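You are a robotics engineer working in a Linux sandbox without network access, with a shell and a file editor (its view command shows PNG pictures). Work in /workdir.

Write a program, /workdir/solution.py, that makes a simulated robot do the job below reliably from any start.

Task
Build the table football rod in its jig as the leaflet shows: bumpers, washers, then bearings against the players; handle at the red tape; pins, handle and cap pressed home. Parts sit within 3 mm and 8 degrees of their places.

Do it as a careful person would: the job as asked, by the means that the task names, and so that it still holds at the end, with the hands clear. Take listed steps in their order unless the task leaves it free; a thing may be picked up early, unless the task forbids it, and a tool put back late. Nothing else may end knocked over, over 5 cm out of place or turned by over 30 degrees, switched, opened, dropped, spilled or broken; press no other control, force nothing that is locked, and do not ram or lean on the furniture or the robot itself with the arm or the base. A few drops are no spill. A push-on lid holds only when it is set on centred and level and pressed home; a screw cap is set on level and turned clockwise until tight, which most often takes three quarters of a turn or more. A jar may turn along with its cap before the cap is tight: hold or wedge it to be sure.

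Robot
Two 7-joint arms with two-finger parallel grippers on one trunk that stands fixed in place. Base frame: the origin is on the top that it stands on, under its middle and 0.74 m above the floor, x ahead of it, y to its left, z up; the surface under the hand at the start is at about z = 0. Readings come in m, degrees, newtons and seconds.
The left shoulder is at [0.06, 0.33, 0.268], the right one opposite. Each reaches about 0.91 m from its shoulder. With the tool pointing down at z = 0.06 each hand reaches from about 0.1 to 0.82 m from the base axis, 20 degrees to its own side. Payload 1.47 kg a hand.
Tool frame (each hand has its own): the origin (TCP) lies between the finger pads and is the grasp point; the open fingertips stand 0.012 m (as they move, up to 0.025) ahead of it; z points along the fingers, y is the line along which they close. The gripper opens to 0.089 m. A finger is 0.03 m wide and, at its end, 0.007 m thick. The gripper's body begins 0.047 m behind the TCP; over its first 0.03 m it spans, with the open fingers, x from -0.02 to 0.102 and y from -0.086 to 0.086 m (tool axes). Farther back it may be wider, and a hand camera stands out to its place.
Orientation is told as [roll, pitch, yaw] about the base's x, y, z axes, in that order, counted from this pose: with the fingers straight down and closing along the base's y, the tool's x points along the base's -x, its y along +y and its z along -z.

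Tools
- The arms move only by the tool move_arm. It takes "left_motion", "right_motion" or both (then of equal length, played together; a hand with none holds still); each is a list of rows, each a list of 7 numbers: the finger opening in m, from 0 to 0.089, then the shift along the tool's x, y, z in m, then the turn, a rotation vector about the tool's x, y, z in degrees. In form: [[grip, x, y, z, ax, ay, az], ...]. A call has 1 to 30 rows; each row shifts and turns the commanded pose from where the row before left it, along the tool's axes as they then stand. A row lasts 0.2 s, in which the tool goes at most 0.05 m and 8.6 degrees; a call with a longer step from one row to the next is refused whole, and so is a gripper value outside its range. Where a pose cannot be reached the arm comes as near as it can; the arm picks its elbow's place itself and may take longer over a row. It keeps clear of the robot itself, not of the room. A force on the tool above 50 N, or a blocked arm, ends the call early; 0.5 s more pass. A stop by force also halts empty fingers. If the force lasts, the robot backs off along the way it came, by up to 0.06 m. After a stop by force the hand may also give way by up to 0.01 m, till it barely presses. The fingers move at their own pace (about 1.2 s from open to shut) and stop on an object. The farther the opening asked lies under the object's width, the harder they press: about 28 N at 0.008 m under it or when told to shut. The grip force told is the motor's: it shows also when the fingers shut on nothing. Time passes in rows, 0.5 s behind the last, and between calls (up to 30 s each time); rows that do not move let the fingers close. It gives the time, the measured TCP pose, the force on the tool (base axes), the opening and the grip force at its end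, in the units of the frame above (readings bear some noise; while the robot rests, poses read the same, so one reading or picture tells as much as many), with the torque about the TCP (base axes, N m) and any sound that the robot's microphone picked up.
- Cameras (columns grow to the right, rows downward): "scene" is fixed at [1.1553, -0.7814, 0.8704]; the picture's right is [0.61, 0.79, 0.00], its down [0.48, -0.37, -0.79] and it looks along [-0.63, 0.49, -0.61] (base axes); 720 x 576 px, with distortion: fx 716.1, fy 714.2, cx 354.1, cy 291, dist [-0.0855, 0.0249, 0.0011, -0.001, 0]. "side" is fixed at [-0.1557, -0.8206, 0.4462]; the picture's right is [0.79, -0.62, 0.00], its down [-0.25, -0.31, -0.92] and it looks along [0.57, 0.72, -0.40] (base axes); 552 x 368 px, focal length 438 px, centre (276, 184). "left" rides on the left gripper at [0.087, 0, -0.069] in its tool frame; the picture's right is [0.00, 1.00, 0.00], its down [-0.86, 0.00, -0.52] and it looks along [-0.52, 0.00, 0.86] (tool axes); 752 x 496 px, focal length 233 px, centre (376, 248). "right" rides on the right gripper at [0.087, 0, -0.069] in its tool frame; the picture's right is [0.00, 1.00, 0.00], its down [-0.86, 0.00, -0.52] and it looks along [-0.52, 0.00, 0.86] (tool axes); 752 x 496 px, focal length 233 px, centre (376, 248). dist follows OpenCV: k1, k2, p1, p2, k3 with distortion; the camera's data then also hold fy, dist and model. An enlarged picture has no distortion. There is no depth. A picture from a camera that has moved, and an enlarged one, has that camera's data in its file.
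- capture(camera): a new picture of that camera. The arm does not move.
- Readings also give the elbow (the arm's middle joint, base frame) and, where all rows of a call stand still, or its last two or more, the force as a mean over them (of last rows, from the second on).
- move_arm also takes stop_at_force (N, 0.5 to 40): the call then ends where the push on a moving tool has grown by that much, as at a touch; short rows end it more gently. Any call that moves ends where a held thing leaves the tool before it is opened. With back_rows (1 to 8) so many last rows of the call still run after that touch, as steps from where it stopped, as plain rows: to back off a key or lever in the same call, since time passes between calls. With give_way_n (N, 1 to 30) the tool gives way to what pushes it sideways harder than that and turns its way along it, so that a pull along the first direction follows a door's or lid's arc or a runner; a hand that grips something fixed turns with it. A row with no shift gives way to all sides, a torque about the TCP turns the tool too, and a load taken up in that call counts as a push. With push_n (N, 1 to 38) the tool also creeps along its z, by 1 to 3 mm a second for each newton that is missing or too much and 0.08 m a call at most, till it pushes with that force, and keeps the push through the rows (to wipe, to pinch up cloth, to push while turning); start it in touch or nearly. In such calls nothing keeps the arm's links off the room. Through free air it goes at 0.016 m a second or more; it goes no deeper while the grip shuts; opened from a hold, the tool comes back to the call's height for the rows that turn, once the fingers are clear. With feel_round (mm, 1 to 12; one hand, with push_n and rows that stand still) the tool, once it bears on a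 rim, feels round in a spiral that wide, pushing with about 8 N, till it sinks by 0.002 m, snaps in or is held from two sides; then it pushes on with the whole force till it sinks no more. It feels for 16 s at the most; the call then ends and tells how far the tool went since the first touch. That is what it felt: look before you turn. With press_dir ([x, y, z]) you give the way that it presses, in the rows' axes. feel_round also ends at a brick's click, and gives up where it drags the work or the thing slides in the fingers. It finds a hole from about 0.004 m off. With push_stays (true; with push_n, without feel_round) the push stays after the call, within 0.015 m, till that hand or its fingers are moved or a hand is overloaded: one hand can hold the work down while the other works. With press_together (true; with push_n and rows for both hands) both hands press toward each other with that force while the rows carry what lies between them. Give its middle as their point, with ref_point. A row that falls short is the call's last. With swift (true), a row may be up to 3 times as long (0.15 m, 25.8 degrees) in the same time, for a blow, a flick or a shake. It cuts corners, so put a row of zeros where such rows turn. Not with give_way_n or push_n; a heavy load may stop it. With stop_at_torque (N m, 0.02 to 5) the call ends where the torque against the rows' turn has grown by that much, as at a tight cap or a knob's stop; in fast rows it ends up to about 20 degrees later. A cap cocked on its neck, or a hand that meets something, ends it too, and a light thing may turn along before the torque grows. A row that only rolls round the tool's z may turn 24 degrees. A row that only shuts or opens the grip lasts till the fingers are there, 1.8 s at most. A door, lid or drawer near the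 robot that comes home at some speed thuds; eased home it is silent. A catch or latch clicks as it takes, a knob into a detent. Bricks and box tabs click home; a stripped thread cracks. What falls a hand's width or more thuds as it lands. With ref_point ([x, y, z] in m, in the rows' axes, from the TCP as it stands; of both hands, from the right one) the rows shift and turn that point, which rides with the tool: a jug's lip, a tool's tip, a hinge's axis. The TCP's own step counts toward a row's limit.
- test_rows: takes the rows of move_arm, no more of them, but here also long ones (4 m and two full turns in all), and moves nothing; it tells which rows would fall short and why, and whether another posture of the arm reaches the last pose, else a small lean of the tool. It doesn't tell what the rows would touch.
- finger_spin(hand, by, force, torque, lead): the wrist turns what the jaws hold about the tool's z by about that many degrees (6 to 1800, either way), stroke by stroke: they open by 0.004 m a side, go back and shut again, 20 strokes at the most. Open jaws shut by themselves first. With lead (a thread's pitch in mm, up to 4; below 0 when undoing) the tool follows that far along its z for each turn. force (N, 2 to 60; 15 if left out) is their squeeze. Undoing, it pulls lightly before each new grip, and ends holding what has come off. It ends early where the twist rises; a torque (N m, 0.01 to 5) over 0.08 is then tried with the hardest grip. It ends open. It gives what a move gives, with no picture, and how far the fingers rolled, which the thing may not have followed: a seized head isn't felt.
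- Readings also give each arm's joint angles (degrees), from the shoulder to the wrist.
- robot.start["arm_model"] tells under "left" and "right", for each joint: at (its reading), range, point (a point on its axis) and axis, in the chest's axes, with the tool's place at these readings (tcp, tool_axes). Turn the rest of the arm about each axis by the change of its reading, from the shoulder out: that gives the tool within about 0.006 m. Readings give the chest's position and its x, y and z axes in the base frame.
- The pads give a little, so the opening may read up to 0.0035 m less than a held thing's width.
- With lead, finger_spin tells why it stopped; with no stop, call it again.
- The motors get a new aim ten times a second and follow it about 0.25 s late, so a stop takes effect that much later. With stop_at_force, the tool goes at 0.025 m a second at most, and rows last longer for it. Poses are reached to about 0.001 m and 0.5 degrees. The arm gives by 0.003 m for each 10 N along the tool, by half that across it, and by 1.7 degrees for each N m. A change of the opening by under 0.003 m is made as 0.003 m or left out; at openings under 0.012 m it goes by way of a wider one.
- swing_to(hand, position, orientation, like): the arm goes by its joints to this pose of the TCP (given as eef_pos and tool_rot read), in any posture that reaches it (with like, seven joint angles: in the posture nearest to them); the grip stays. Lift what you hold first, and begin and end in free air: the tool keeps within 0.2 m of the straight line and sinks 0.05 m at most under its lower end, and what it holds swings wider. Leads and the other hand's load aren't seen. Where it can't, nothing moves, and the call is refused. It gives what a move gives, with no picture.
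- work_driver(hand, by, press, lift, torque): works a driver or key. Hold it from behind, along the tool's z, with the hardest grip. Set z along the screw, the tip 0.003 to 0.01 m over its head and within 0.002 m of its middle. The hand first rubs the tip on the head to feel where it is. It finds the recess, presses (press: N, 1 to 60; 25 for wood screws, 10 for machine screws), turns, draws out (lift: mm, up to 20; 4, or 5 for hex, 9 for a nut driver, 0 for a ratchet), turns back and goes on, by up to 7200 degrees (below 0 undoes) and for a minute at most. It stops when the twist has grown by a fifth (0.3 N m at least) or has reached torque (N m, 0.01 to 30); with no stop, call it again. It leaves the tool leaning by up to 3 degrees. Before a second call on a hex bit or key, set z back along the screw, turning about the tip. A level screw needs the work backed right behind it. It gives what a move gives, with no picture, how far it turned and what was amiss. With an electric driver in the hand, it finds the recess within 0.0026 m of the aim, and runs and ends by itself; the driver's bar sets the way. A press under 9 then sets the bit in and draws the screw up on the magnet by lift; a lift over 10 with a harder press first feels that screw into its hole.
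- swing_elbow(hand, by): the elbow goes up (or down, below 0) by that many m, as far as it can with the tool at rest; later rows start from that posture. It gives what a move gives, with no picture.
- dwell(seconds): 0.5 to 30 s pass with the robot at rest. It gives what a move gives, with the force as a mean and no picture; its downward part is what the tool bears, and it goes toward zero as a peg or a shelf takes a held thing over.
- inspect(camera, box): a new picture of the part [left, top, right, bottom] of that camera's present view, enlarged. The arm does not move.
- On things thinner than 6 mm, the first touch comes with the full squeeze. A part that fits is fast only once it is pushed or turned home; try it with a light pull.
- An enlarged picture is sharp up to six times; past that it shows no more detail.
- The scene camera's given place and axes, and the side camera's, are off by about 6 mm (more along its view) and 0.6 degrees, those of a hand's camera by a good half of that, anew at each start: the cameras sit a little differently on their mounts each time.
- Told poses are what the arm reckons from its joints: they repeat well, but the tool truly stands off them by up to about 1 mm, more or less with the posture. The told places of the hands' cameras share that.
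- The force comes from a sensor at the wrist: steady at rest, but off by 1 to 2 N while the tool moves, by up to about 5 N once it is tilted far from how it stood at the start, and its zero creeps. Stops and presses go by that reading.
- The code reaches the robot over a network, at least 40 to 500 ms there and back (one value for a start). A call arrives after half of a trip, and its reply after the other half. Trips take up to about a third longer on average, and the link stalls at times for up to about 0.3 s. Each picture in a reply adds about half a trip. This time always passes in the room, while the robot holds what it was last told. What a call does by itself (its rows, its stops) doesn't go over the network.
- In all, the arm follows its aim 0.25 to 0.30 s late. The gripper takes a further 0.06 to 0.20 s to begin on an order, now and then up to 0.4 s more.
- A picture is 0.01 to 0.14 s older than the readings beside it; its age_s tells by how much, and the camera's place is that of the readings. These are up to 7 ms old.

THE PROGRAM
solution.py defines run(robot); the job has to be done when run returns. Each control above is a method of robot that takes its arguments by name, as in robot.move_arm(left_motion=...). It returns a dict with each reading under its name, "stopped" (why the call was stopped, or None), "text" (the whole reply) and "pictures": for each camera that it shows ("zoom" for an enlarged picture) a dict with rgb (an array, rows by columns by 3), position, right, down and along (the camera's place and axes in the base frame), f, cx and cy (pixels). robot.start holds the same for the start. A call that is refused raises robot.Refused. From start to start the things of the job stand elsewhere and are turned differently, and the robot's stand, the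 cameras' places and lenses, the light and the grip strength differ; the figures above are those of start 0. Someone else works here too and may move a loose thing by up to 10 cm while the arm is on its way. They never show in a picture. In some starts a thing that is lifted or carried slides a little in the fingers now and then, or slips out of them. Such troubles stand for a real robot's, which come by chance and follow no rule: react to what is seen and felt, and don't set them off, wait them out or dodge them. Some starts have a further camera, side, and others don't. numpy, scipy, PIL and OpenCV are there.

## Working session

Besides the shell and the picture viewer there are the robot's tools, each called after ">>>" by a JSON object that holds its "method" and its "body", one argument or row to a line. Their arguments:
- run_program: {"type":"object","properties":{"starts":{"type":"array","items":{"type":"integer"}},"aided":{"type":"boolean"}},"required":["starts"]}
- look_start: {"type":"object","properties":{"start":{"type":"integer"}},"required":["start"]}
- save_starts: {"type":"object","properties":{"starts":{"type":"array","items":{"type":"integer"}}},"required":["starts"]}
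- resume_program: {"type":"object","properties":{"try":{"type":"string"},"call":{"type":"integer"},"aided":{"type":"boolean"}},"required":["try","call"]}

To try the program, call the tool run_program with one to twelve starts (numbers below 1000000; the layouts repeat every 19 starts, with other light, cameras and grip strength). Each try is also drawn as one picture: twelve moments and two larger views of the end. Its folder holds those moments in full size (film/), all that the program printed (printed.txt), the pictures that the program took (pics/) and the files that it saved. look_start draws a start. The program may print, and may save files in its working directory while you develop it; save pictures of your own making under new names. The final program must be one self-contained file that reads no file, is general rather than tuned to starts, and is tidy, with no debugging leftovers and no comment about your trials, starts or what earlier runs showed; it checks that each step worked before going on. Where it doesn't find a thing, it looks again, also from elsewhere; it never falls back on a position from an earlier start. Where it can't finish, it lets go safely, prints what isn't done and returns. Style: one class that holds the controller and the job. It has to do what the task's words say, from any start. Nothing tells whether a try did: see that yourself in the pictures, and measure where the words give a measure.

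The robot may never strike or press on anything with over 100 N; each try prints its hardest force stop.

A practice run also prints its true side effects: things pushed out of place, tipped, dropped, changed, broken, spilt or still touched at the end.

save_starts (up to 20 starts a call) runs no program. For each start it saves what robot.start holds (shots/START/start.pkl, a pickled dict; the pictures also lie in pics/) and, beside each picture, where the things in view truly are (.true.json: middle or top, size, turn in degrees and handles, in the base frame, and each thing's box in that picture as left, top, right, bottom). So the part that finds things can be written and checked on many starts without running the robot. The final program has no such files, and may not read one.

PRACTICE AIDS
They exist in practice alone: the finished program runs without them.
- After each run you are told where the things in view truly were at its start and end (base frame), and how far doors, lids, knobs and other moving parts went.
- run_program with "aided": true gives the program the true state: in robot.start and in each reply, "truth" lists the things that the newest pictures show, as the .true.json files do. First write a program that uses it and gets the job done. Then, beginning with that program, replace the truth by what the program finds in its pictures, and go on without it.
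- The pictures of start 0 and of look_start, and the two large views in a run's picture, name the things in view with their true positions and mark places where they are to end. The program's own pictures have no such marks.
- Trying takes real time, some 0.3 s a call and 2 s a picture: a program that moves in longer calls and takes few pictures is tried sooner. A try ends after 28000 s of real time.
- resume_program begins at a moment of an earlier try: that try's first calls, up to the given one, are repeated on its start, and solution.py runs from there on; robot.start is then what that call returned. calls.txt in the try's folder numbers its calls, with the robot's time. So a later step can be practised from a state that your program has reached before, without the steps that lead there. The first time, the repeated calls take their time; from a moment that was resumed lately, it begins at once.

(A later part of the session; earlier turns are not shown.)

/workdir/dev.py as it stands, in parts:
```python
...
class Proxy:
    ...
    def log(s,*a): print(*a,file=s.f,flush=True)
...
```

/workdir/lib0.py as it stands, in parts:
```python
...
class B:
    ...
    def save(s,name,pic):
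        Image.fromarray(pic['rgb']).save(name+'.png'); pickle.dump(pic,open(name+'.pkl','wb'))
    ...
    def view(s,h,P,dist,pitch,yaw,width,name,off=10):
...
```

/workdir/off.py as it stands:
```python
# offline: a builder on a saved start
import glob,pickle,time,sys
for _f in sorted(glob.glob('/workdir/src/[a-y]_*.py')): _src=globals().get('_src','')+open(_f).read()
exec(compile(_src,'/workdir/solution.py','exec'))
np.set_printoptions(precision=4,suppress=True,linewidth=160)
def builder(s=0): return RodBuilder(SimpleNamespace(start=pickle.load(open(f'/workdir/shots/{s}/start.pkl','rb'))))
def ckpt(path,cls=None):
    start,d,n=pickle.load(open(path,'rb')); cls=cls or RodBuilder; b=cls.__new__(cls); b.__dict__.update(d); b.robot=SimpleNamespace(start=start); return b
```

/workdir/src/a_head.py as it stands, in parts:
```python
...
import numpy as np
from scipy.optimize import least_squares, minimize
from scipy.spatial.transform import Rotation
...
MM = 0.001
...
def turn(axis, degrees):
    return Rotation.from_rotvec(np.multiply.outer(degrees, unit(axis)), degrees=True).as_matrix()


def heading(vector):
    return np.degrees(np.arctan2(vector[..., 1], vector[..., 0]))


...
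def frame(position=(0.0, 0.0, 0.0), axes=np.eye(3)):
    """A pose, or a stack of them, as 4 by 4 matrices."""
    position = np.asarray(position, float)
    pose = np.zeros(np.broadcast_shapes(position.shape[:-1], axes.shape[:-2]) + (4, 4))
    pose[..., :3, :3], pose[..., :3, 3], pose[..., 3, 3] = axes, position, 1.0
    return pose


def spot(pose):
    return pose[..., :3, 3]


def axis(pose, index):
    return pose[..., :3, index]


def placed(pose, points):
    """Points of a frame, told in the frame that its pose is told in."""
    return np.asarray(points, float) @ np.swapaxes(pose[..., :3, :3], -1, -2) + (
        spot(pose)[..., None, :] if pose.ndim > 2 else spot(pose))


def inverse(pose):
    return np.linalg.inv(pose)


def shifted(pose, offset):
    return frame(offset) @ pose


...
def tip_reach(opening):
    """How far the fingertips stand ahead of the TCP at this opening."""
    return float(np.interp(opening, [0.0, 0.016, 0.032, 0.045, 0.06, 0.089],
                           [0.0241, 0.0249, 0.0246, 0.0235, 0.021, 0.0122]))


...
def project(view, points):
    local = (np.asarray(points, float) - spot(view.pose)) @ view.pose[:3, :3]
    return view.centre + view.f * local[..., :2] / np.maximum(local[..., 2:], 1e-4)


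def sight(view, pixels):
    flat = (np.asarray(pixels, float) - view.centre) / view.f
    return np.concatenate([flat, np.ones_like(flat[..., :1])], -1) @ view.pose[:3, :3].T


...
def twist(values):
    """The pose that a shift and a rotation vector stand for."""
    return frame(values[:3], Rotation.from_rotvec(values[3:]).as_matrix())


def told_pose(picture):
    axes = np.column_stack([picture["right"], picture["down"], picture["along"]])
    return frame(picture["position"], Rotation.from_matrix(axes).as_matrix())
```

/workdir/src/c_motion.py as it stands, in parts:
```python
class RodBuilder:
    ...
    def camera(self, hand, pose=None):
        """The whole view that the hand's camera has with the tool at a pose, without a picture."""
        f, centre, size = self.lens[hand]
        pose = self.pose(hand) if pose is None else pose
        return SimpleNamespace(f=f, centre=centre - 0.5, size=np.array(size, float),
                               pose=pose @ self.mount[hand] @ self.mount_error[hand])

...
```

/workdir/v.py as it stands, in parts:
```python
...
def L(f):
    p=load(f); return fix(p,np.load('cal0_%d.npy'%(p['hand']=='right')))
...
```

View /workdir/pics/m0.png

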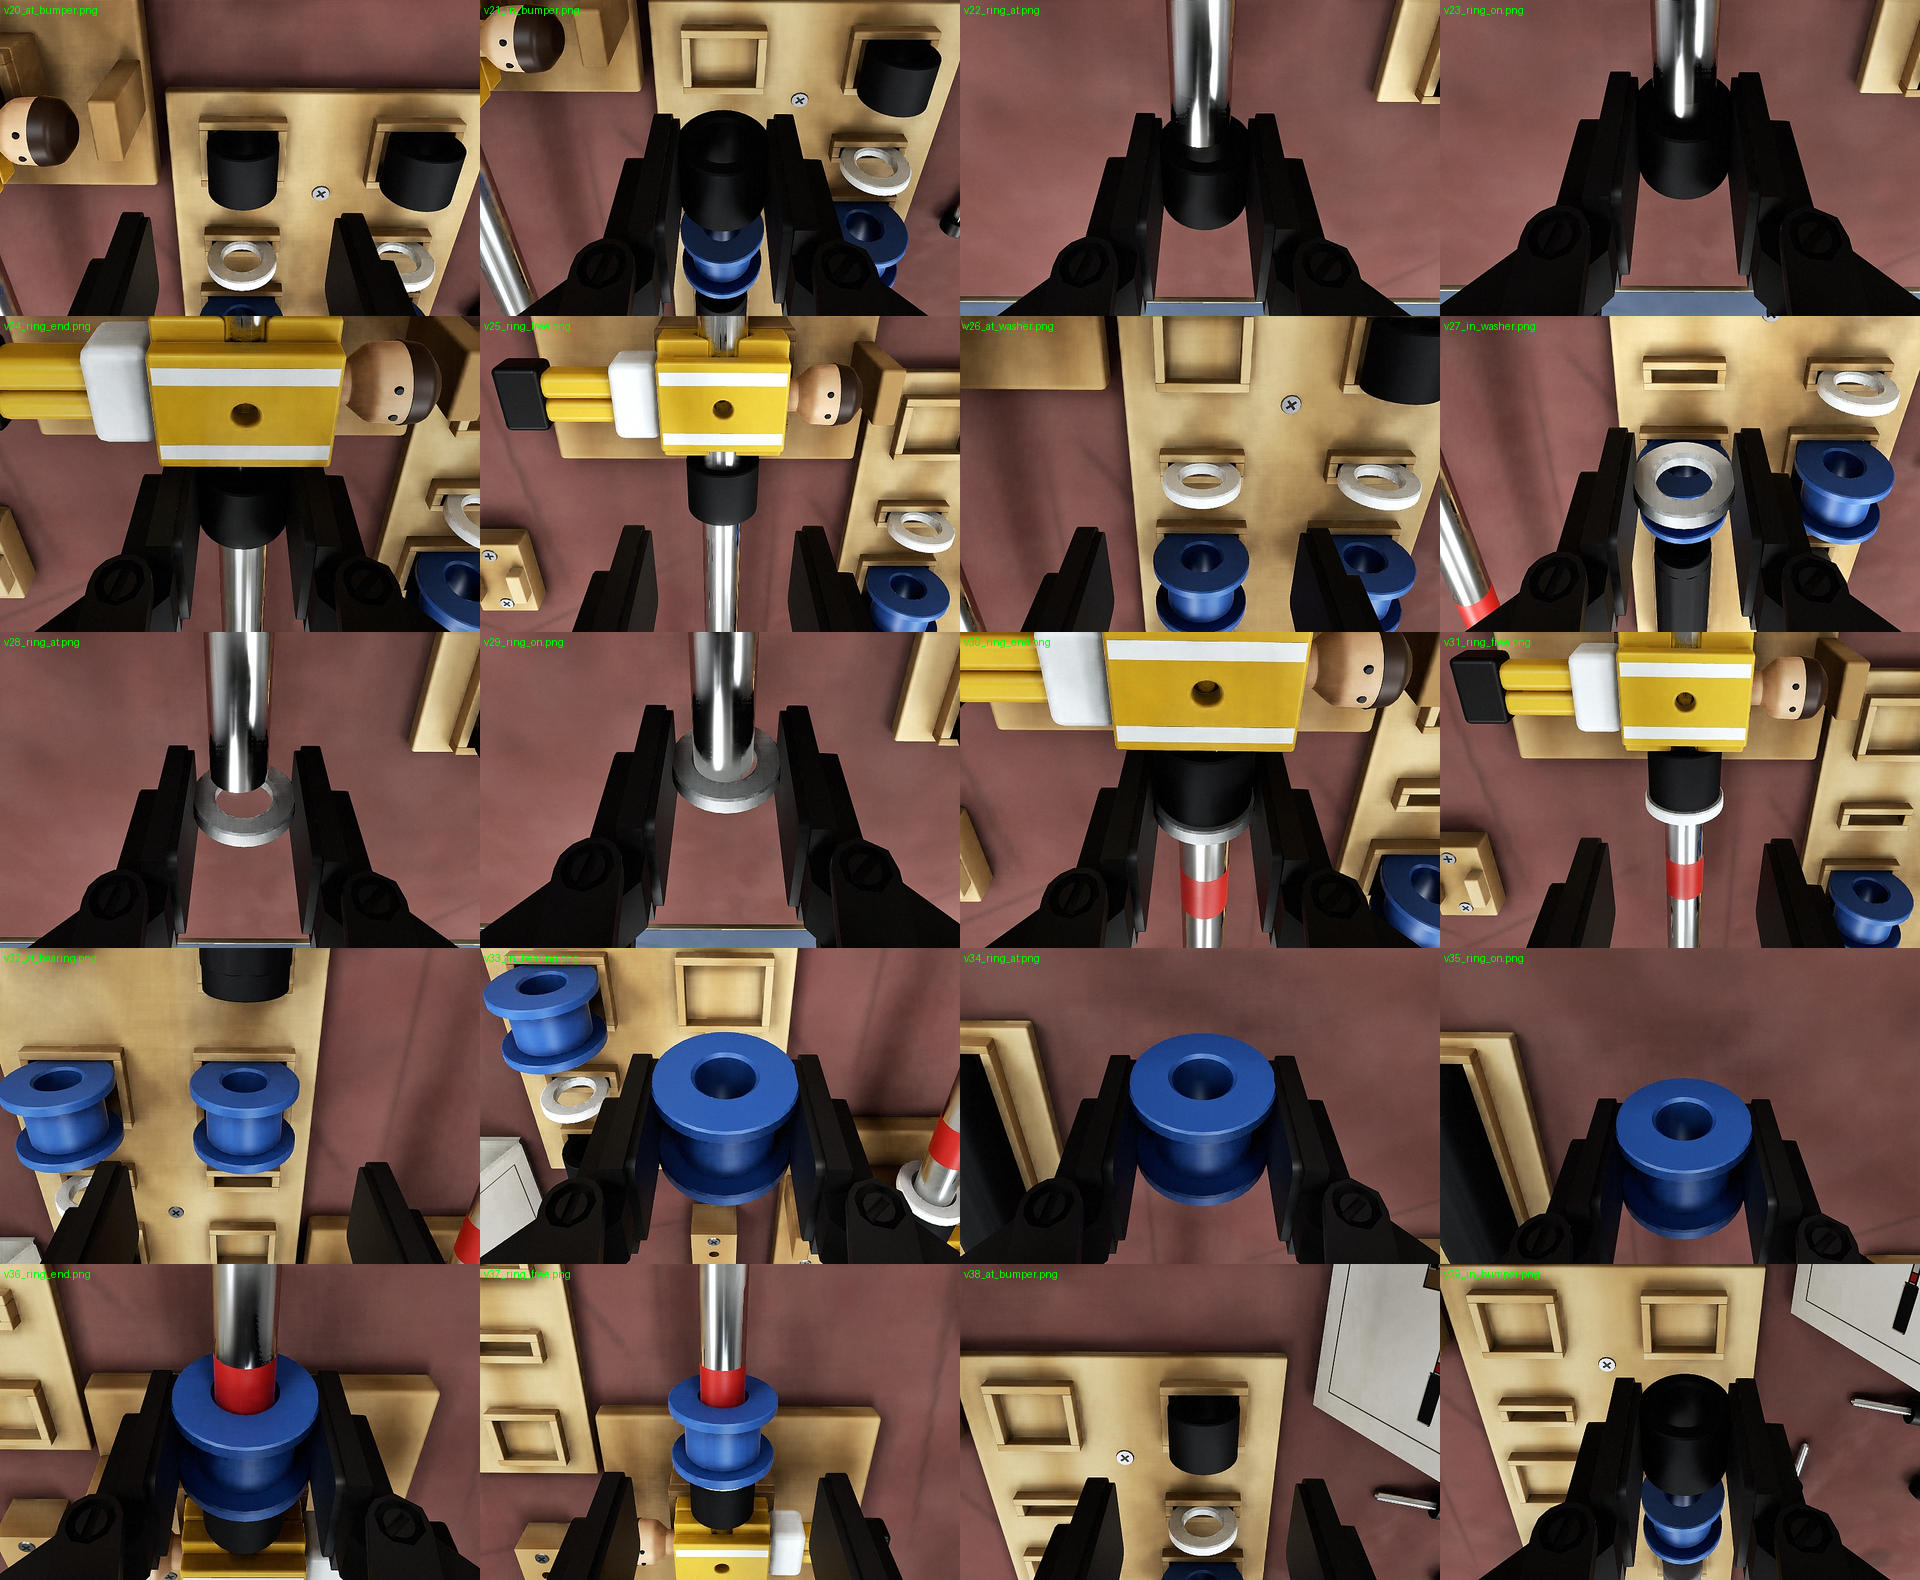

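```bash
cd /workdir
cat > src/b_shapes.py <<'E'

def piece(colour, corners, solid=True):
    """A convex piece of a drawing, from its corners in mm. Markings are not solid."""
    corners = np.array(corners, float) * MM
    return SimpleNamespace(colour=colour, corners=corners, solid=solid, low=corners.min(0), high=corners.max(0),
                           planes=np.unique(ConvexHull(corners).equations.round(7), axis=0))


def block(colour, x, y, z, solid=True):
    x, y, z = [(-side, side) if np.isscalar(side) else side for side in (x, y, z)]
    return piece(colour, [(a, b, c) for a in x for b in y for c in z], solid)


def circle(radius, count=28):
    angles = np.linspace(0.0, 2 * np.pi, count, endpoint=False)
    return radius * np.column_stack([np.cos(angles), np.sin(angles)])


def turned(colour, profile, z=0.0, y=0.0, solid=True):
    """A piece that is round about x, from pairs of x and radius."""
    return piece(colour, [(x, y + a, z + b) for x, radius in profile for a, b in circle(radius)], solid)


def dot(colour, x, y, z, radius):
    return piece(colour, [(x + a, y + b, z + c) for a, b in circle(radius, 20) for c in (-0.1, 0.1)], False)


def jaws(profile):
    """The two halves of a V block, from pairs of x and z."""
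    return [piece("yellow", [(sign * x, y, z) for x, z in profile for y in (-20, 20)]) for sign in (-1, 1)]


# The kit. Players and chests have their origin under the pin hole and x toward the head; round parts
# have x along their axis, toward the pin's point and toward the mouth of the cap and of the handle.
PITCH = 0.170
STATIONS = (-170, 0, 170)
SCREWS = np.array([(x, y, 12.0) for x in (-62.0, 38.0) for y in (-85.0, 85.0)]) * MM
DRAWINGS = {
    "player": [block("yellow", 20, 15, (0, 6.5)), *jaws([(4.2, 6), (4.2, 8.4), (9.8, 14), (20, 14), (20, 6)]),
               dot("black", 0, 0, 6.5, 2.8), block("white", (-36, -20.5), 13, (5, 23)),
               block("yellow", (-58, -36), 8.5, (10, 18)), block("black", (-73, -58), 11, (4, 26)),
               turned("skin", [(25, 6), (31, 10), (38, 10.5)], 15),
               turned("hair", [(38, 10.5), (42, 9), (45, 4)], 15)],
    "chest": [*jaws([(4.2, 8), (4.2, 5.6), (9.8, 0), (20, 0), (20, 8)]), block("yellow", 20, 15, (8, 14)),
              dot("black", 0, 0, 14, 3), block("white", 19, (8, 12), (13.9, 14.1), False),
              block("white", 19, (-12, -8), (13.9, 14.1), False)],
    "pin": [turned("black", [(-4, 6), (4, 6)]), turned("steel", [(4, 2.1), (31, 2.1), (33, 1.2)])],
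    "bumper": [turned("black", [(-11, 13), (11, 13)])],
    "washer": [turned("white", [(-2.5, 14.5), (2.5, 14.5)])],
    "bearing": [turned("blue", [(-14, 19.5), (-11, 19.5)]), turned("blue", [(-11, 14), (11, 14)]),
                turned("blue", [(11, 19.5), (14, 19.5)])],
    "cap": [turned("grey", [(-11, 11), (11, 11)])],
    "handle": [turned("black", [(-60, 15), (60, 15)])],
    "rod": [turned("steel", [(x, 7.9), (x + 55, 7.9)]) for x in range(-440, 440, 55)]
           + [turned("red", [(-365, 8.1), (-345, 8.1)], solid=False)]
           + [dot("black", x, 0, 7.9, 2.6) for x in STATIONS],
    "rest": [block("wood", 20, 25, (0, 12)), block("wood", 14, 10, (12, 28))],
    "jig": [block("wood", (-73, 60), 215, (0, 12))]
           + [block("wood", 24, (y - 19, y + 19), (12, 30)) for y in STATIONS]
           + [block("wood", (51, 59), (y - 10, y + 10), (12, 47)) for y in STATIONS],
    "screw": [dot("screw", 0, 0, 0, 4)],
    "tray": [block("wood", 66, 142, (0, 6))],
    "pin block": [block("wood", 14, 60, (0, 25))],
    "dish": [block("white", 35, 35, (0, 25)), block("white", 12, 12, (25, 38))],
    "leaflet": [piece("white", [(x, y, z) for x, z in ((0, 0), (148, 264), (148, 0)) for y in (-208, 208)])],
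}
COLOURS = {"table": (115, 72, 70), "wood": (190, 150, 90), "yellow": (215, 180, 45), "white": (225, 225, 225),
           "black": (24, 21, 21), "blue": (50, 90, 170), "grey": (130, 130, 133), "steel": (150, 145, 145),
           "screw": (150, 150, 155), "skin": (225, 175, 140), "hair": (55, 38, 32), "red": (200, 40, 35)}

# Ways to take a part that lies with its x level: the closing line's turn from its y, its width there,
# the height of the gripped spot, how far the tips pass it, the least height of the tips over the
# table (all mm), the hand's pitches, a demerit, and whether the part then sits exactly in the jaws.
LEANS = (0, -15, 15, -30, 30)
GRIPS = {
    "player": [(0, 40, 10, 7, 1.5, LEANS, 0.0, True)],
    "chest": [(0, 30, 12, 3.2, 8.8, (0,), 0.0, True), (0, 40, 5, 4, 1, LEANS, 0.1, False),
              (90, 40, 7, 5, 1, LEANS, 0.1, False)],
    "pin": [(0, 12, 0, 5, 0.8, (-8, 0, -15), 0.0, True), (0, 12, 0, 5, 0.8, (15, 25, -25), 0.1, False),
            (25, 12, 0, 5, 0.8, (0, 15, -15, 25, -25), 0.2, False),
            (-25, 12, 0, 5, 0.8, (0, 15, -15, 25, -25), 0.2, False)],
    "bumper": [(0, 26, 0, 6, 1.5, LEANS, 0.0, True)],
    "washer": [(0, 29, 0, 7, 1.5, LEANS, 0.0, True)],
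    "bearing": [(0, 39, 0, 9, 1.5, LEANS, 0.0, True)],
    "cap": [(0, 22, 0, 5, 1.5, LEANS, 0.0, True)],
    "handle": [(0, 30, 0, 7, 1.5, LEANS, 0.0, True)],
}
REST_HEIGHT = {"player": 0, "chest": 0, "pin": 6, "bumper": 13, "washer": 14.5, "bearing": 19.5, "cap": 11,
               "handle": 15}
SQUEEZE = {"bumper": 0.003}
HOVER = 0.05

E
cat > src/b_sight.py <<'E'

def tone(rgb):
    """Brightness and two hues on a log scale, on which light and colour cast only add a constant."""
    mix = np.array([[0.2, 1.0, 0.0], [0.2, -1.0, 1.0], [0.2, 0.0, -1.0]], np.float32)
    return np.log(np.asarray(rgb, np.float32) + 10.0) @ mix


TONES = {name: tone(rgb) for name, rgb in COLOURS.items()}


def likeness(seen, expected):
    """1 where a contrast is the expected one, 0 where there is none, below 0 where it is opposite."""
    return 2.0 * (seen * expected).sum(-1) / ((seen ** 2).sum(-1) + (expected ** 2).sum(-1) + 1e-6)


def sample(image, pixels):
    flat = pixels.reshape(pixels.shape[0], -1, 2).astype(np.float32)
    values = cv2.remap(image, flat[..., 0], flat[..., 1], cv2.INTER_LINEAR, borderMode=cv2.BORDER_REPLICATE)
    return values.reshape(*pixels.shape[:-1], -1)


def depth_of(view, points):
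    return (points - spot(view.pose)) @ axis(view.pose, 2)


def in_view(view, points, margin=2.0):
    pixels = project(view, points)
    return ((pixels > margin) & (pixels < view.size - margin)).all(-1) & (depth_of(view, points) > 0.02)


def first_hits(view, pixels, solids):
    """Which of the solids, pairs of a pose and a piece, each line of sight meets first; -1 for none."""
    rays, eye = sight(view, pixels), spot(view.pose)
    rays /= np.linalg.norm(rays, axis=1, keepdims=True)
    nearest, owner = np.full(len(rays), np.inf), np.full(len(rays), -1)
    for index, (pose, part) in enumerate(solids):
        middle = placed(pose, (part.low + part.high) / 2) - eye
        close = np.flatnonzero(middle @ middle - (rays @ middle) ** 2 < ((part.high - part.low) ** 2).sum() / 4)
        if len(close):
            normals = part.planes[:, :3] @ pose[:3, :3].T
            slopes = rays[close] @ normals.T + 1e-12
            ways = (normals @ (spot(pose) - eye) - part.planes[:, 3]) / slopes
            enter = np.where(slopes < 0, ways, 0.0).max(1)
            hit = (enter < np.where(slopes > 0, ways, np.inf).min(1)) & (enter < nearest[close])
            nearest[close[hit]], owner[close[hit]] = enter[hit], index
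    return owner


def outline(view, kind, pose, scenery=()):
    """The edges that a thing shows in a view: points in its frame, outward normals in the picture,
    pixels to the metre, and the contrasts across them for each ground that may lie behind."""
    pieces = DRAWINGS[kind]
    spacing = np.clip(np.linalg.norm(pieces[0].high - pieces[0].low) / 40, 0.0008, 0.005)
    points, normals, owners = [np.zeros((0, 3))], [np.zeros((0, 2))], [np.zeros(0, int)]
    for index, part in enumerate(pieces):
        corners = placed(pose, part.corners)
        if depth_of(view, corners).min() < 0.02:
            continue
        pixels = project(view, corners)
        ring = cv2.convexHull(pixels.astype(np.float32), returnPoints=False)[:, 0]
        after = np.roll(ring, -1)
        sides = pixels[after] - pixels[ring]
        lengths = np.linalg.norm(sides, axis=1) + 1e-9
        ends = np.cumsum(lengths)
        count = max(12, int(ends[-1] * depth_of(view, corners).mean() / view.f / spacing))
        along = (np.arange(count) + 0.5) * ends[-1] / count
        side = np.searchsorted(ends, along)
        share = ((ends[side] - along) / lengths[side])[:, None]
        points.append(part.corners[ring[side]] * share + part.corners[after[side]] * (1 - share))
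        normals.append(sides[side][:, ::-1] * [1, -1] / lengths[side, None])
        owners.append(np.full(count, index))
    points, normals, owners = map(np.concatenate, (points, normals, owners))
    shown = in_view(view, placed(pose, points))
    points, normals, owners = points[shown], normals[shown], owners[shown]
    pixels = project(view, placed(pose, points))
    scale = view.f / depth_of(view, placed(pose, points))
    solids = [(pose, part) for part in pieces] + list(scenery) + view.hidden
    step = normals * scale[:, None] * 0.0004
    inner, outer = first_hits(view, np.concatenate([pixels - step, pixels + step]), solids).reshape(2, -1)
    tones = np.array([TONES[part.colour] for _, part in solids] + [TONES["table"]])
    ground = np.where((outer < 0)[:, None], TONES["wood"], tones[outer])
    contrasts = tones[owners][:, None] - np.stack([tones[outer], ground], 1)
    kept = (inner == owners) & (outer < len(solids) - len(view.hidden)) & (np.linalg.norm(contrasts[:, 0], axis=1) > 0.2)
    return SimpleNamespace(points=points[kept], normals=normals[kept], scale=scale[kept], contrasts=contrasts[kept],
                           share=kept.sum() / max(1, kept.sum() + (~shown).sum()))


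def agreement(image, edges, pixels, across):
    """How well the picture shows the edges' contrasts at pixels, given as edges by trials by 2."""
    step = (edges.normals * np.maximum(1.2, across * edges.scale)[:, None])[:, None]
    seen = sample(image, pixels - step) - sample(image, pixels + step)
    return likeness(seen[:, :, None], edges.contrasts[:, None]).max(2)


def search(view, kind, poses, reach, scenery=()):
    """The best match among poses that are each shifted over the table by up to a reach."""
    line = np.arange(-reach, reach + 1e-6, 0.0015)
    shifts = np.stack(np.meshgrid(line, line, [0.0]), -1).reshape(-1, 3)
    best = -1.0, poses[0]
    for pose in poses:
        edges = outline(view, kind, pose, scenery)
        if len(edges.points) >= 10:
            moves = project(view, spot(pose) + shifts) - project(view, spot(pose))
            pixels = project(view, placed(pose, edges.points))[:, None] + moves
            scores = agreement(view.tones, edges, pixels, 0.0016).mean(0) * min(1.0, edges.share + 0.3)
            if scores.max() > best[0]:
                best = float(scores.max()), shifted(pose, shifts[scores.argmax()])
    return best


def trace(view, edges, pose, reach):
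    """Where the picture shows each edge, within a reach of its place, and how surely."""
    offsets = np.linspace(-reach, reach, 25)
    pixels = project(view, placed(pose, edges.points))[:, None] + (
        edges.normals * edges.scale[:, None])[:, None] * offsets[:, None]
    step = (edges.normals * np.maximum(0.8, 0.00025 * edges.scale)[:, None])[:, None]
    slope = np.linalg.norm(sample(view.smooth, pixels - step) - sample(view.smooth, pixels + step), axis=2)
    sure = np.maximum(agreement(view.tones, edges, pixels, 0.0008), 0.0)
    merit = np.sqrt(slope) * sure ** 2 * np.exp(-0.3 * (offsets / reach) ** 2)
    near = np.abs(offsets - offsets[merit.argmax(1)][:, None]) <= np.maximum(0.0005, 1.5 / edges.scale)[:, None]
    weights = near * slope ** 4 + 1e-9
    weights /= weights.sum(1, keepdims=True)
    return (pixels * weights[..., None]).sum(1), (sure * weights).sum(1)


def fit(views, kind, pose, spread, scenery=(), axes=np.eye(3), reach=0.003):
    """Fits a thing's pose to its edges in some views; returns the pose and a mark from 0 to 1.

    The spread tells how far it may be off along and about the axes, in mm and degrees."""
    sigma = np.array(spread, float) * ([MM] * 3 + [np.pi / 180] * 3)
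    pivot = frame(spot(pose), axes)
    values = np.zeros(6)

    def moved(values):
        return pivot @ twist(values * sigma) @ inverse(pivot) @ pose

    def misses(trial, found):
        return np.concatenate([((project(view, placed(trial, edges.points)) - pixels) * edges.normals).sum(1)
                               / edges.scale for view, edges, pixels, _ in found])

    for width in (reach, max(reach / 2, 0.0012), 0.0012):
        found = [(view, outline(view, kind, moved(values), scenery)) for view in views]
        found = [(view, edges, *trace(view, edges, moved(values), width)) for view, edges in found if len(edges.points)]
        if sum(len(edges.points) for _, edges, _, _ in found) < 10:
            return pose, 0.0
        sure = np.concatenate([row[3] for row in found])
        for _ in range(4):
            miss = misses(moved(values), found)
            slopes = np.column_stack([(misses(moved(values + 0.01 * step), found) - miss) / 0.01 if free else 0 * miss
                                      for step, free in zip(np.eye(6), sigma)])
            weights = sure ** 2 / (1.0 + (miss / (width / 3)) ** 2) * 12.0 / len(miss) / 0.0003 ** 2
            values -= np.linalg.solve(slopes.T * weights @ slopes + np.eye(6), slopes.T @ (weights * miss) + values)
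    loose = 0.0005 + 0.5 / np.concatenate([edges.scale for _, edges, _, _ in found])
    return moved(values), float(np.mean(sure / (1.0 + (misses(moved(values), found) / loose) ** 4)))


def finger_pieces(opening):
    """The fingers as they hide things from the hand's own camera."""
    half, tip = opening / 2 / MM, tip_reach(opening) / MM
    return [block("black", x, (sign * near, sign * far), z) for sign in (-1, 1) for x, near, far, z in (
        (15.5, half - 0.3, half + 7.5, (tip - 40, tip + 0.5)), (10, half, half + 14.5, (tip - 44, tip - 7)),
        (17, half + 1, half + 30, (tip - 70, tip - 34)))]


def make_view(picture, pose, hidden):
    smooth = cv2.GaussianBlur(picture["rgb"], (0, 0), 0.9).astype(np.float32)
    return SimpleNamespace(smooth=smooth, tones=tone(smooth), f=picture["f"], pose=pose, hidden=hidden,
                           centre=np.array([picture["cx"], picture["cy"]]) - 0.5,
                           size=np.array(smooth.shape[1::-1], float))

E
sed -i 's/from scipy.optimize import least_squares, minimize/from scipy.optimize import least_squares\nfrom scipy.spatial import ConvexHull/' src/a_head.py
cat >> off.py <<'E'
from PIL import Image
def overlay(view,items,size=None,crop=None):
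    im=np.clip(view.smooth,0,255).astype(np.uint8).copy(); k=2; im=cv2.resize(im,None,fx=k,fy=k,interpolation=cv2.INTER_CUBIC); allp=[]
    for it in items:
        kind,pose=it[:2]; e=outline(view,kind,pose,it[2] if len(it)>2 else ())
        if not len(e.points): continue
        p=(project(view,placed(pose,e.points))+.5)*k-.5; allp.append(p)
        for q in p: cv2.circle(im,tuple(np.round(q*8).astype(int)),12,(0,255,0),-1,cv2.LINE_AA,3)
    if crop and allp:
        p=np.concatenate(allp); c=(p.min(0)+p.max(0))/2; r=(p.max(0)-p.min(0)).max()*crop/2+10
        im=cv2.warpAffine(im,np.array([[200/r,0,200-c[0]*200/r],[0,200/r,200-c[1]*200/r]]),(400,400),flags=cv2.INTER_AREA)
    return im
def sheet(ims,cols,w,name='m0',labels=None):
    h=int(max(i.shape[0]*w/i.shape[1] for i in ims)); M=np.zeros((h*((len(ims)+cols-1)//cols),w*cols,3),np.uint8)
    for j,i in enumerate(ims):
        i=cv2.resize(i,(w,int(i.shape[0]*w/i.shape[1])),interpolation=cv2.INTER_AREA)
        if labels: cv2.putText(i,str(labels[j]),(3,14),0,.45,(0,255,255),1,cv2.LINE_AA)
        M[h*(j//cols):h*(j//cols)+i.shape[0],w*(j%cols):w*(j%cols+1)]=i
    Image.fromarray(M).save(f'/workdir/pics/{name}.png')
E
cat > t3.py <<'E'
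exec(open('/workdir/off.py').read())
import v as V
def old(name):
    p=V.L(f'/workdir/runs/007_start0/{name}.pkl'); return make_view(p,told_pose(p),[])
E
cat > t4.py <<'E'
exec(open('/workdir/t3.py').read())
ims=[]
for kind,names,P,yaw in (('player',('pl_top','pl_side','pl_head'),[.311,.193,0],10),('chest',('ch_top','ch_side','ch_side2'),[.409,-.06,0],-110)):
    vs=[old(n) for n in names]; t=time.time()
    s,p=search(vs[0],kind,frame(P,turn(Z,np.arange(0,360,15.))),.008); t1=time.time()
    p,q=fit(vs,kind,p,(5,5,2,0,0,10)); print(kind,s,spot(p),heading(axis(p,0)),q,t1-t,time.time()-t1)
    ims+=[overlay(v,[(kind,p)]) for v in vs]
sheet(ims,3,640)
E
python3 t4.py
```

```text
player 0.111742103938571 [0.3162 0.1992 0.0004] -89.6402695353994 0.047003014539357985 0.09262561798095703 0.06462264060974121
chest 0.6943503022193909 [ 0.4095 -0.0607 -0.0003] -110.67612292482731 0.6654691695127604 0.353546142578125 0.05789613723754883
```

View /workdir/pics/m0.png

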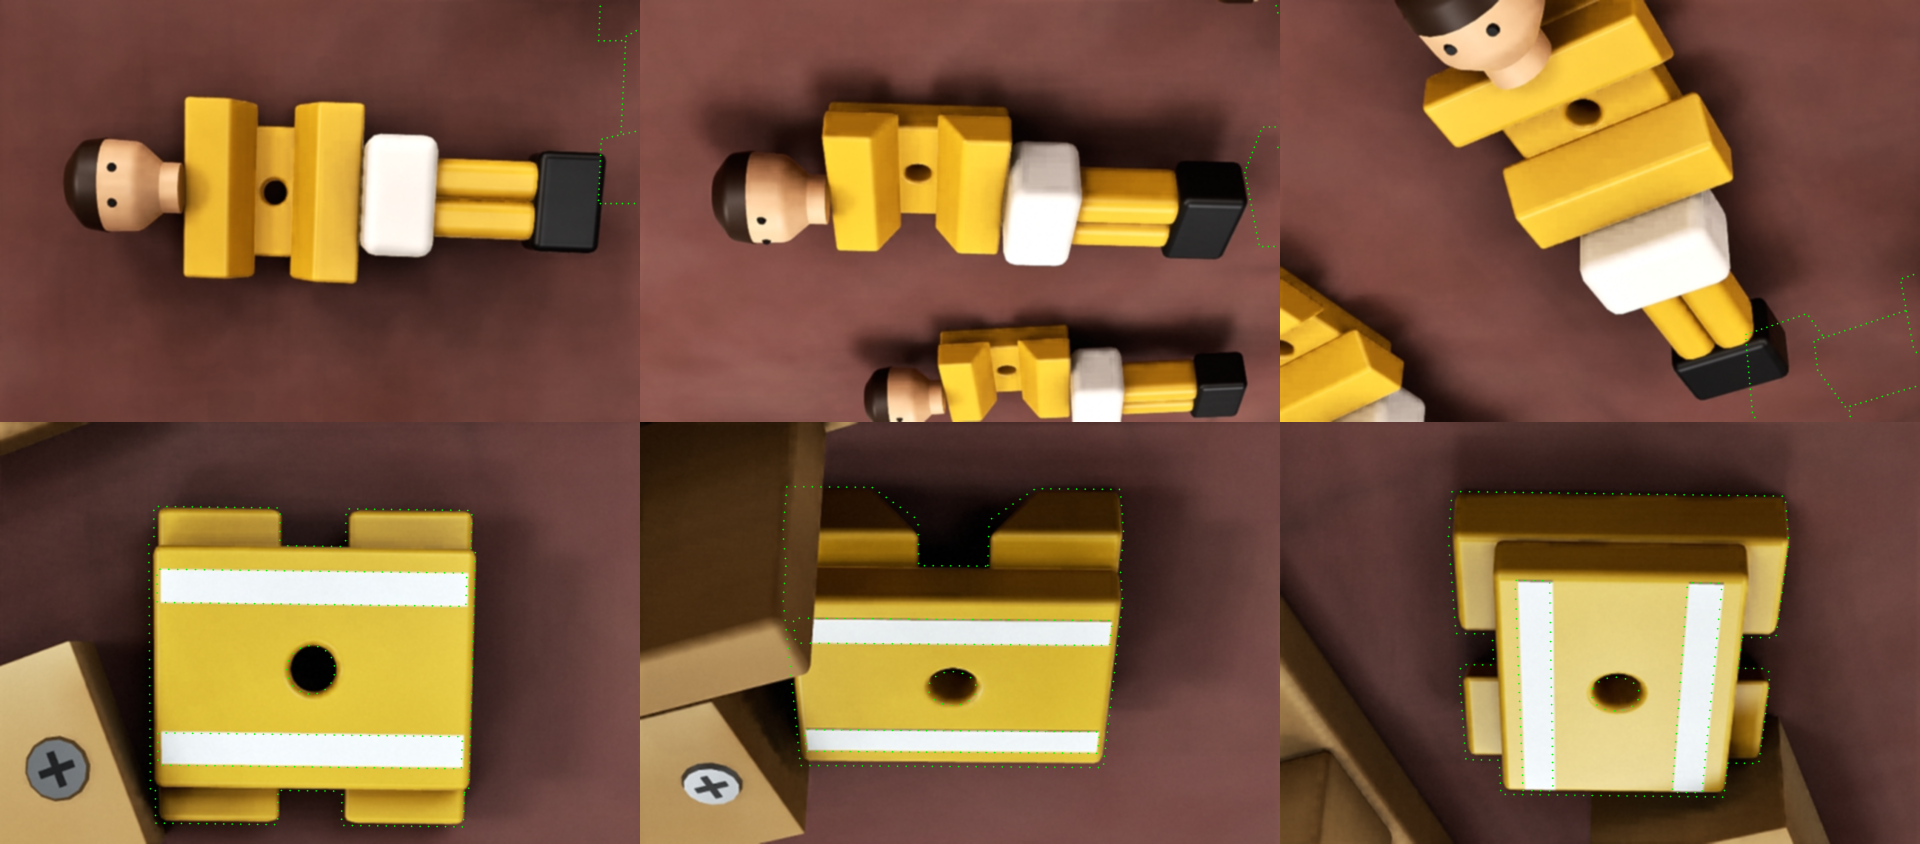

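```bash
cd /workdir && cat >> t3.py <<'E'
def tune(kind,sets,rounds=3):
    """sets: [(view,pose)] ; per-piece box adjust"""
    P=DRAWINGS[kind]
    for r in range(rounds):
        obs=[[] for _ in P]
        for v,pose in sets:
            e=outline(v,kind,pose)
            if not len(e.points): continue
            px,su=trace(v,e,pose,.002 if r==0 else .001)
            own=np.array([np.abs((e.points@p.planes[:,:3].T+p.planes[:,3]).max(1))+1e-7*np.prod(p.high-p.low)*1e6 for p in P]).argmin(0)
            for i in range(len(P)):
                k=own==i
                if k.any(): obs[i].append((v,pose,(e.points[k]-P[i].low)/(P[i].high-P[i].low),e.normals[k],e.scale[k],px[k],su[k]))
        for i,p in enumerate(P):
            if not obs[i]: continue
            def res(x):
                lo=p.low+x[:3]*MM; hi=p.high+x[3:]*MM
                return np.concatenate([((project(v,placed(po,lo+u*(hi-lo)))-px)*n).sum(1)/s*su/MM for v,po,u,n,s,px,su in obs[i]]+[x*.4, [(x[2]-x[5])*(30 if not p.solid and p.high[2]-p.low[2]<.001 else 0)]])
            x=least_squares(res,np.zeros(6),loss='soft_l1',f_scale=.3).x
            lo=p.low+x[:3]*MM; hi=p.high+x[3:]*MM
            P[i]=piece(p.colour,(lo+(p.corners-p.low)/(p.high-p.low)*(hi-lo))/MM,p.solid)
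    for p in P: print('  ',kind,p.colour,*['%.1f..%.1f'%(a*1e3,b*1e3) for a,b in zip(p.low,p.high)])
E
cat > t4.py <<'E'
exec(open('/workdir/t3.py').read())
ims=[]
for kind,names,P,yaw in (('player',('pl_top','pl_side','pl_head'),[.404,.2685,0],0),('chest',('ch_top','ch_side','ch_side2'),[.409,-.06,0],-110),
   ('bearing',('tr_top','tr_side','tr_side2','tr_side3'),[.473,-.366,.0255],90),('washer',('tr_top','tr_top2','tr_side2','tr_side3'),[.473,-.318,.0205],90),('bumper',('tr_top','tr_top2','tr_side2','tr_side3'),[.473,-.27,.019],90),
   ('cap',('tr_top','tr_top2','tr_side','tr_side2','tr_side3'),[.473,-.439,.017],-90),('handle',('tr_top','tr_top2','tr_side','tr_side2','tr_side3'),[.405,-.471,.021],90)):
    vs=[old(n) for n in names]
    p,q=fit(vs,kind,frame(P,turn(Z,yaw)),(5,5,.5,0,0,10)); print(kind,spot(p),heading(axis(p,0)),q)
    tune(kind,[(v,p) for v in vs])
    ims+=[overlay(v,[(kind,p)],crop=1.2) for v in vs if len(outline(v,kind,p).points)>20][:3]
sheet(ims,7,270)
E
python3 t4.py
```

```text
player [0.4042 0.2692 0.0003] -2.599526169869993 0.5260882406466532
   player yellow -19.5..20.0 -15.1..14.9 0.0..6.6
   player yellow -20.1..-4.5 -20.1..19.6 7.4..15.1
   player yellow 4.7..20.2 -19.9..19.7 6.3..14.9
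   player black -2.8..2.7 -2.9..2.9 6.1..6.3
   player white -35.4..-20.7 -12.9..12.1 8.2..23.6
   player yellow -58.2..-36.0 -8.6..8.2 11.2..20.3
   player black -72.3..-58.8 -10.9..10.3 9.5..22.1
   player skin 23.7..37.6 -10.2..10.2 6.7..24.9
   player hair 37.4..46.4 -10.9..10.6 4.0..26.5
chest [ 0.4095 -0.0606 -0.0002] -110.7010934419312 0.6594560817630682
   chest yellow -19.9..-4.7 -19.5..19.8 0.1..7.8
   chest yellow 4.4..19.3 -19.6..19.7 0.2..8.0
   chest yellow -19.9..19.4 -14.7..14.8 7.9..13.3
   chest black -3.2..2.6 -3.0..2.9 13.3..13.5
   chest white -19.0..18.7 7.9..11.9 13.9..14.1
   chest white -19.0..18.6 -11.9..-7.9 13.9..14.1
bearing [ 0.4722 -0.3658  0.0252] 89.53662163163834 0.5433359002829073
   bearing blue -14.1..-10.6 -20.2..19.6 -20.3..18.8
   bearing blue -11.0..11.0 -14.2..14.5 -13.2..13.6
   bearing blue 10.4..13.5 -19.8..20.3 -18.3..19.5
washer [ 0.4721 -0.3181  0.0206] 89.67708343439801 0.7682287319810099
   washer white -2.5..2.5 -14.6..14.8 -10.9..13.9
bumper [ 0.4718 -0.2707  0.0192] 91.34467328553075 0.5943634349907896
   bumper black -10.9..11.6 -14.3..13.3 -16.2..12.7
cap [ 0.4723 -0.439   0.0165] -90.15853854449225 0.48604838185411103
   cap grey -10.5..11.0 -11.4..11.3 -9.6..10.0
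handle [ 0.4046 -0.4725  0.0202] 90.0470157666925 0.4946772457085734
   handle black -59.9..60.1 -14.7..14.8 -18.5..13.7
```

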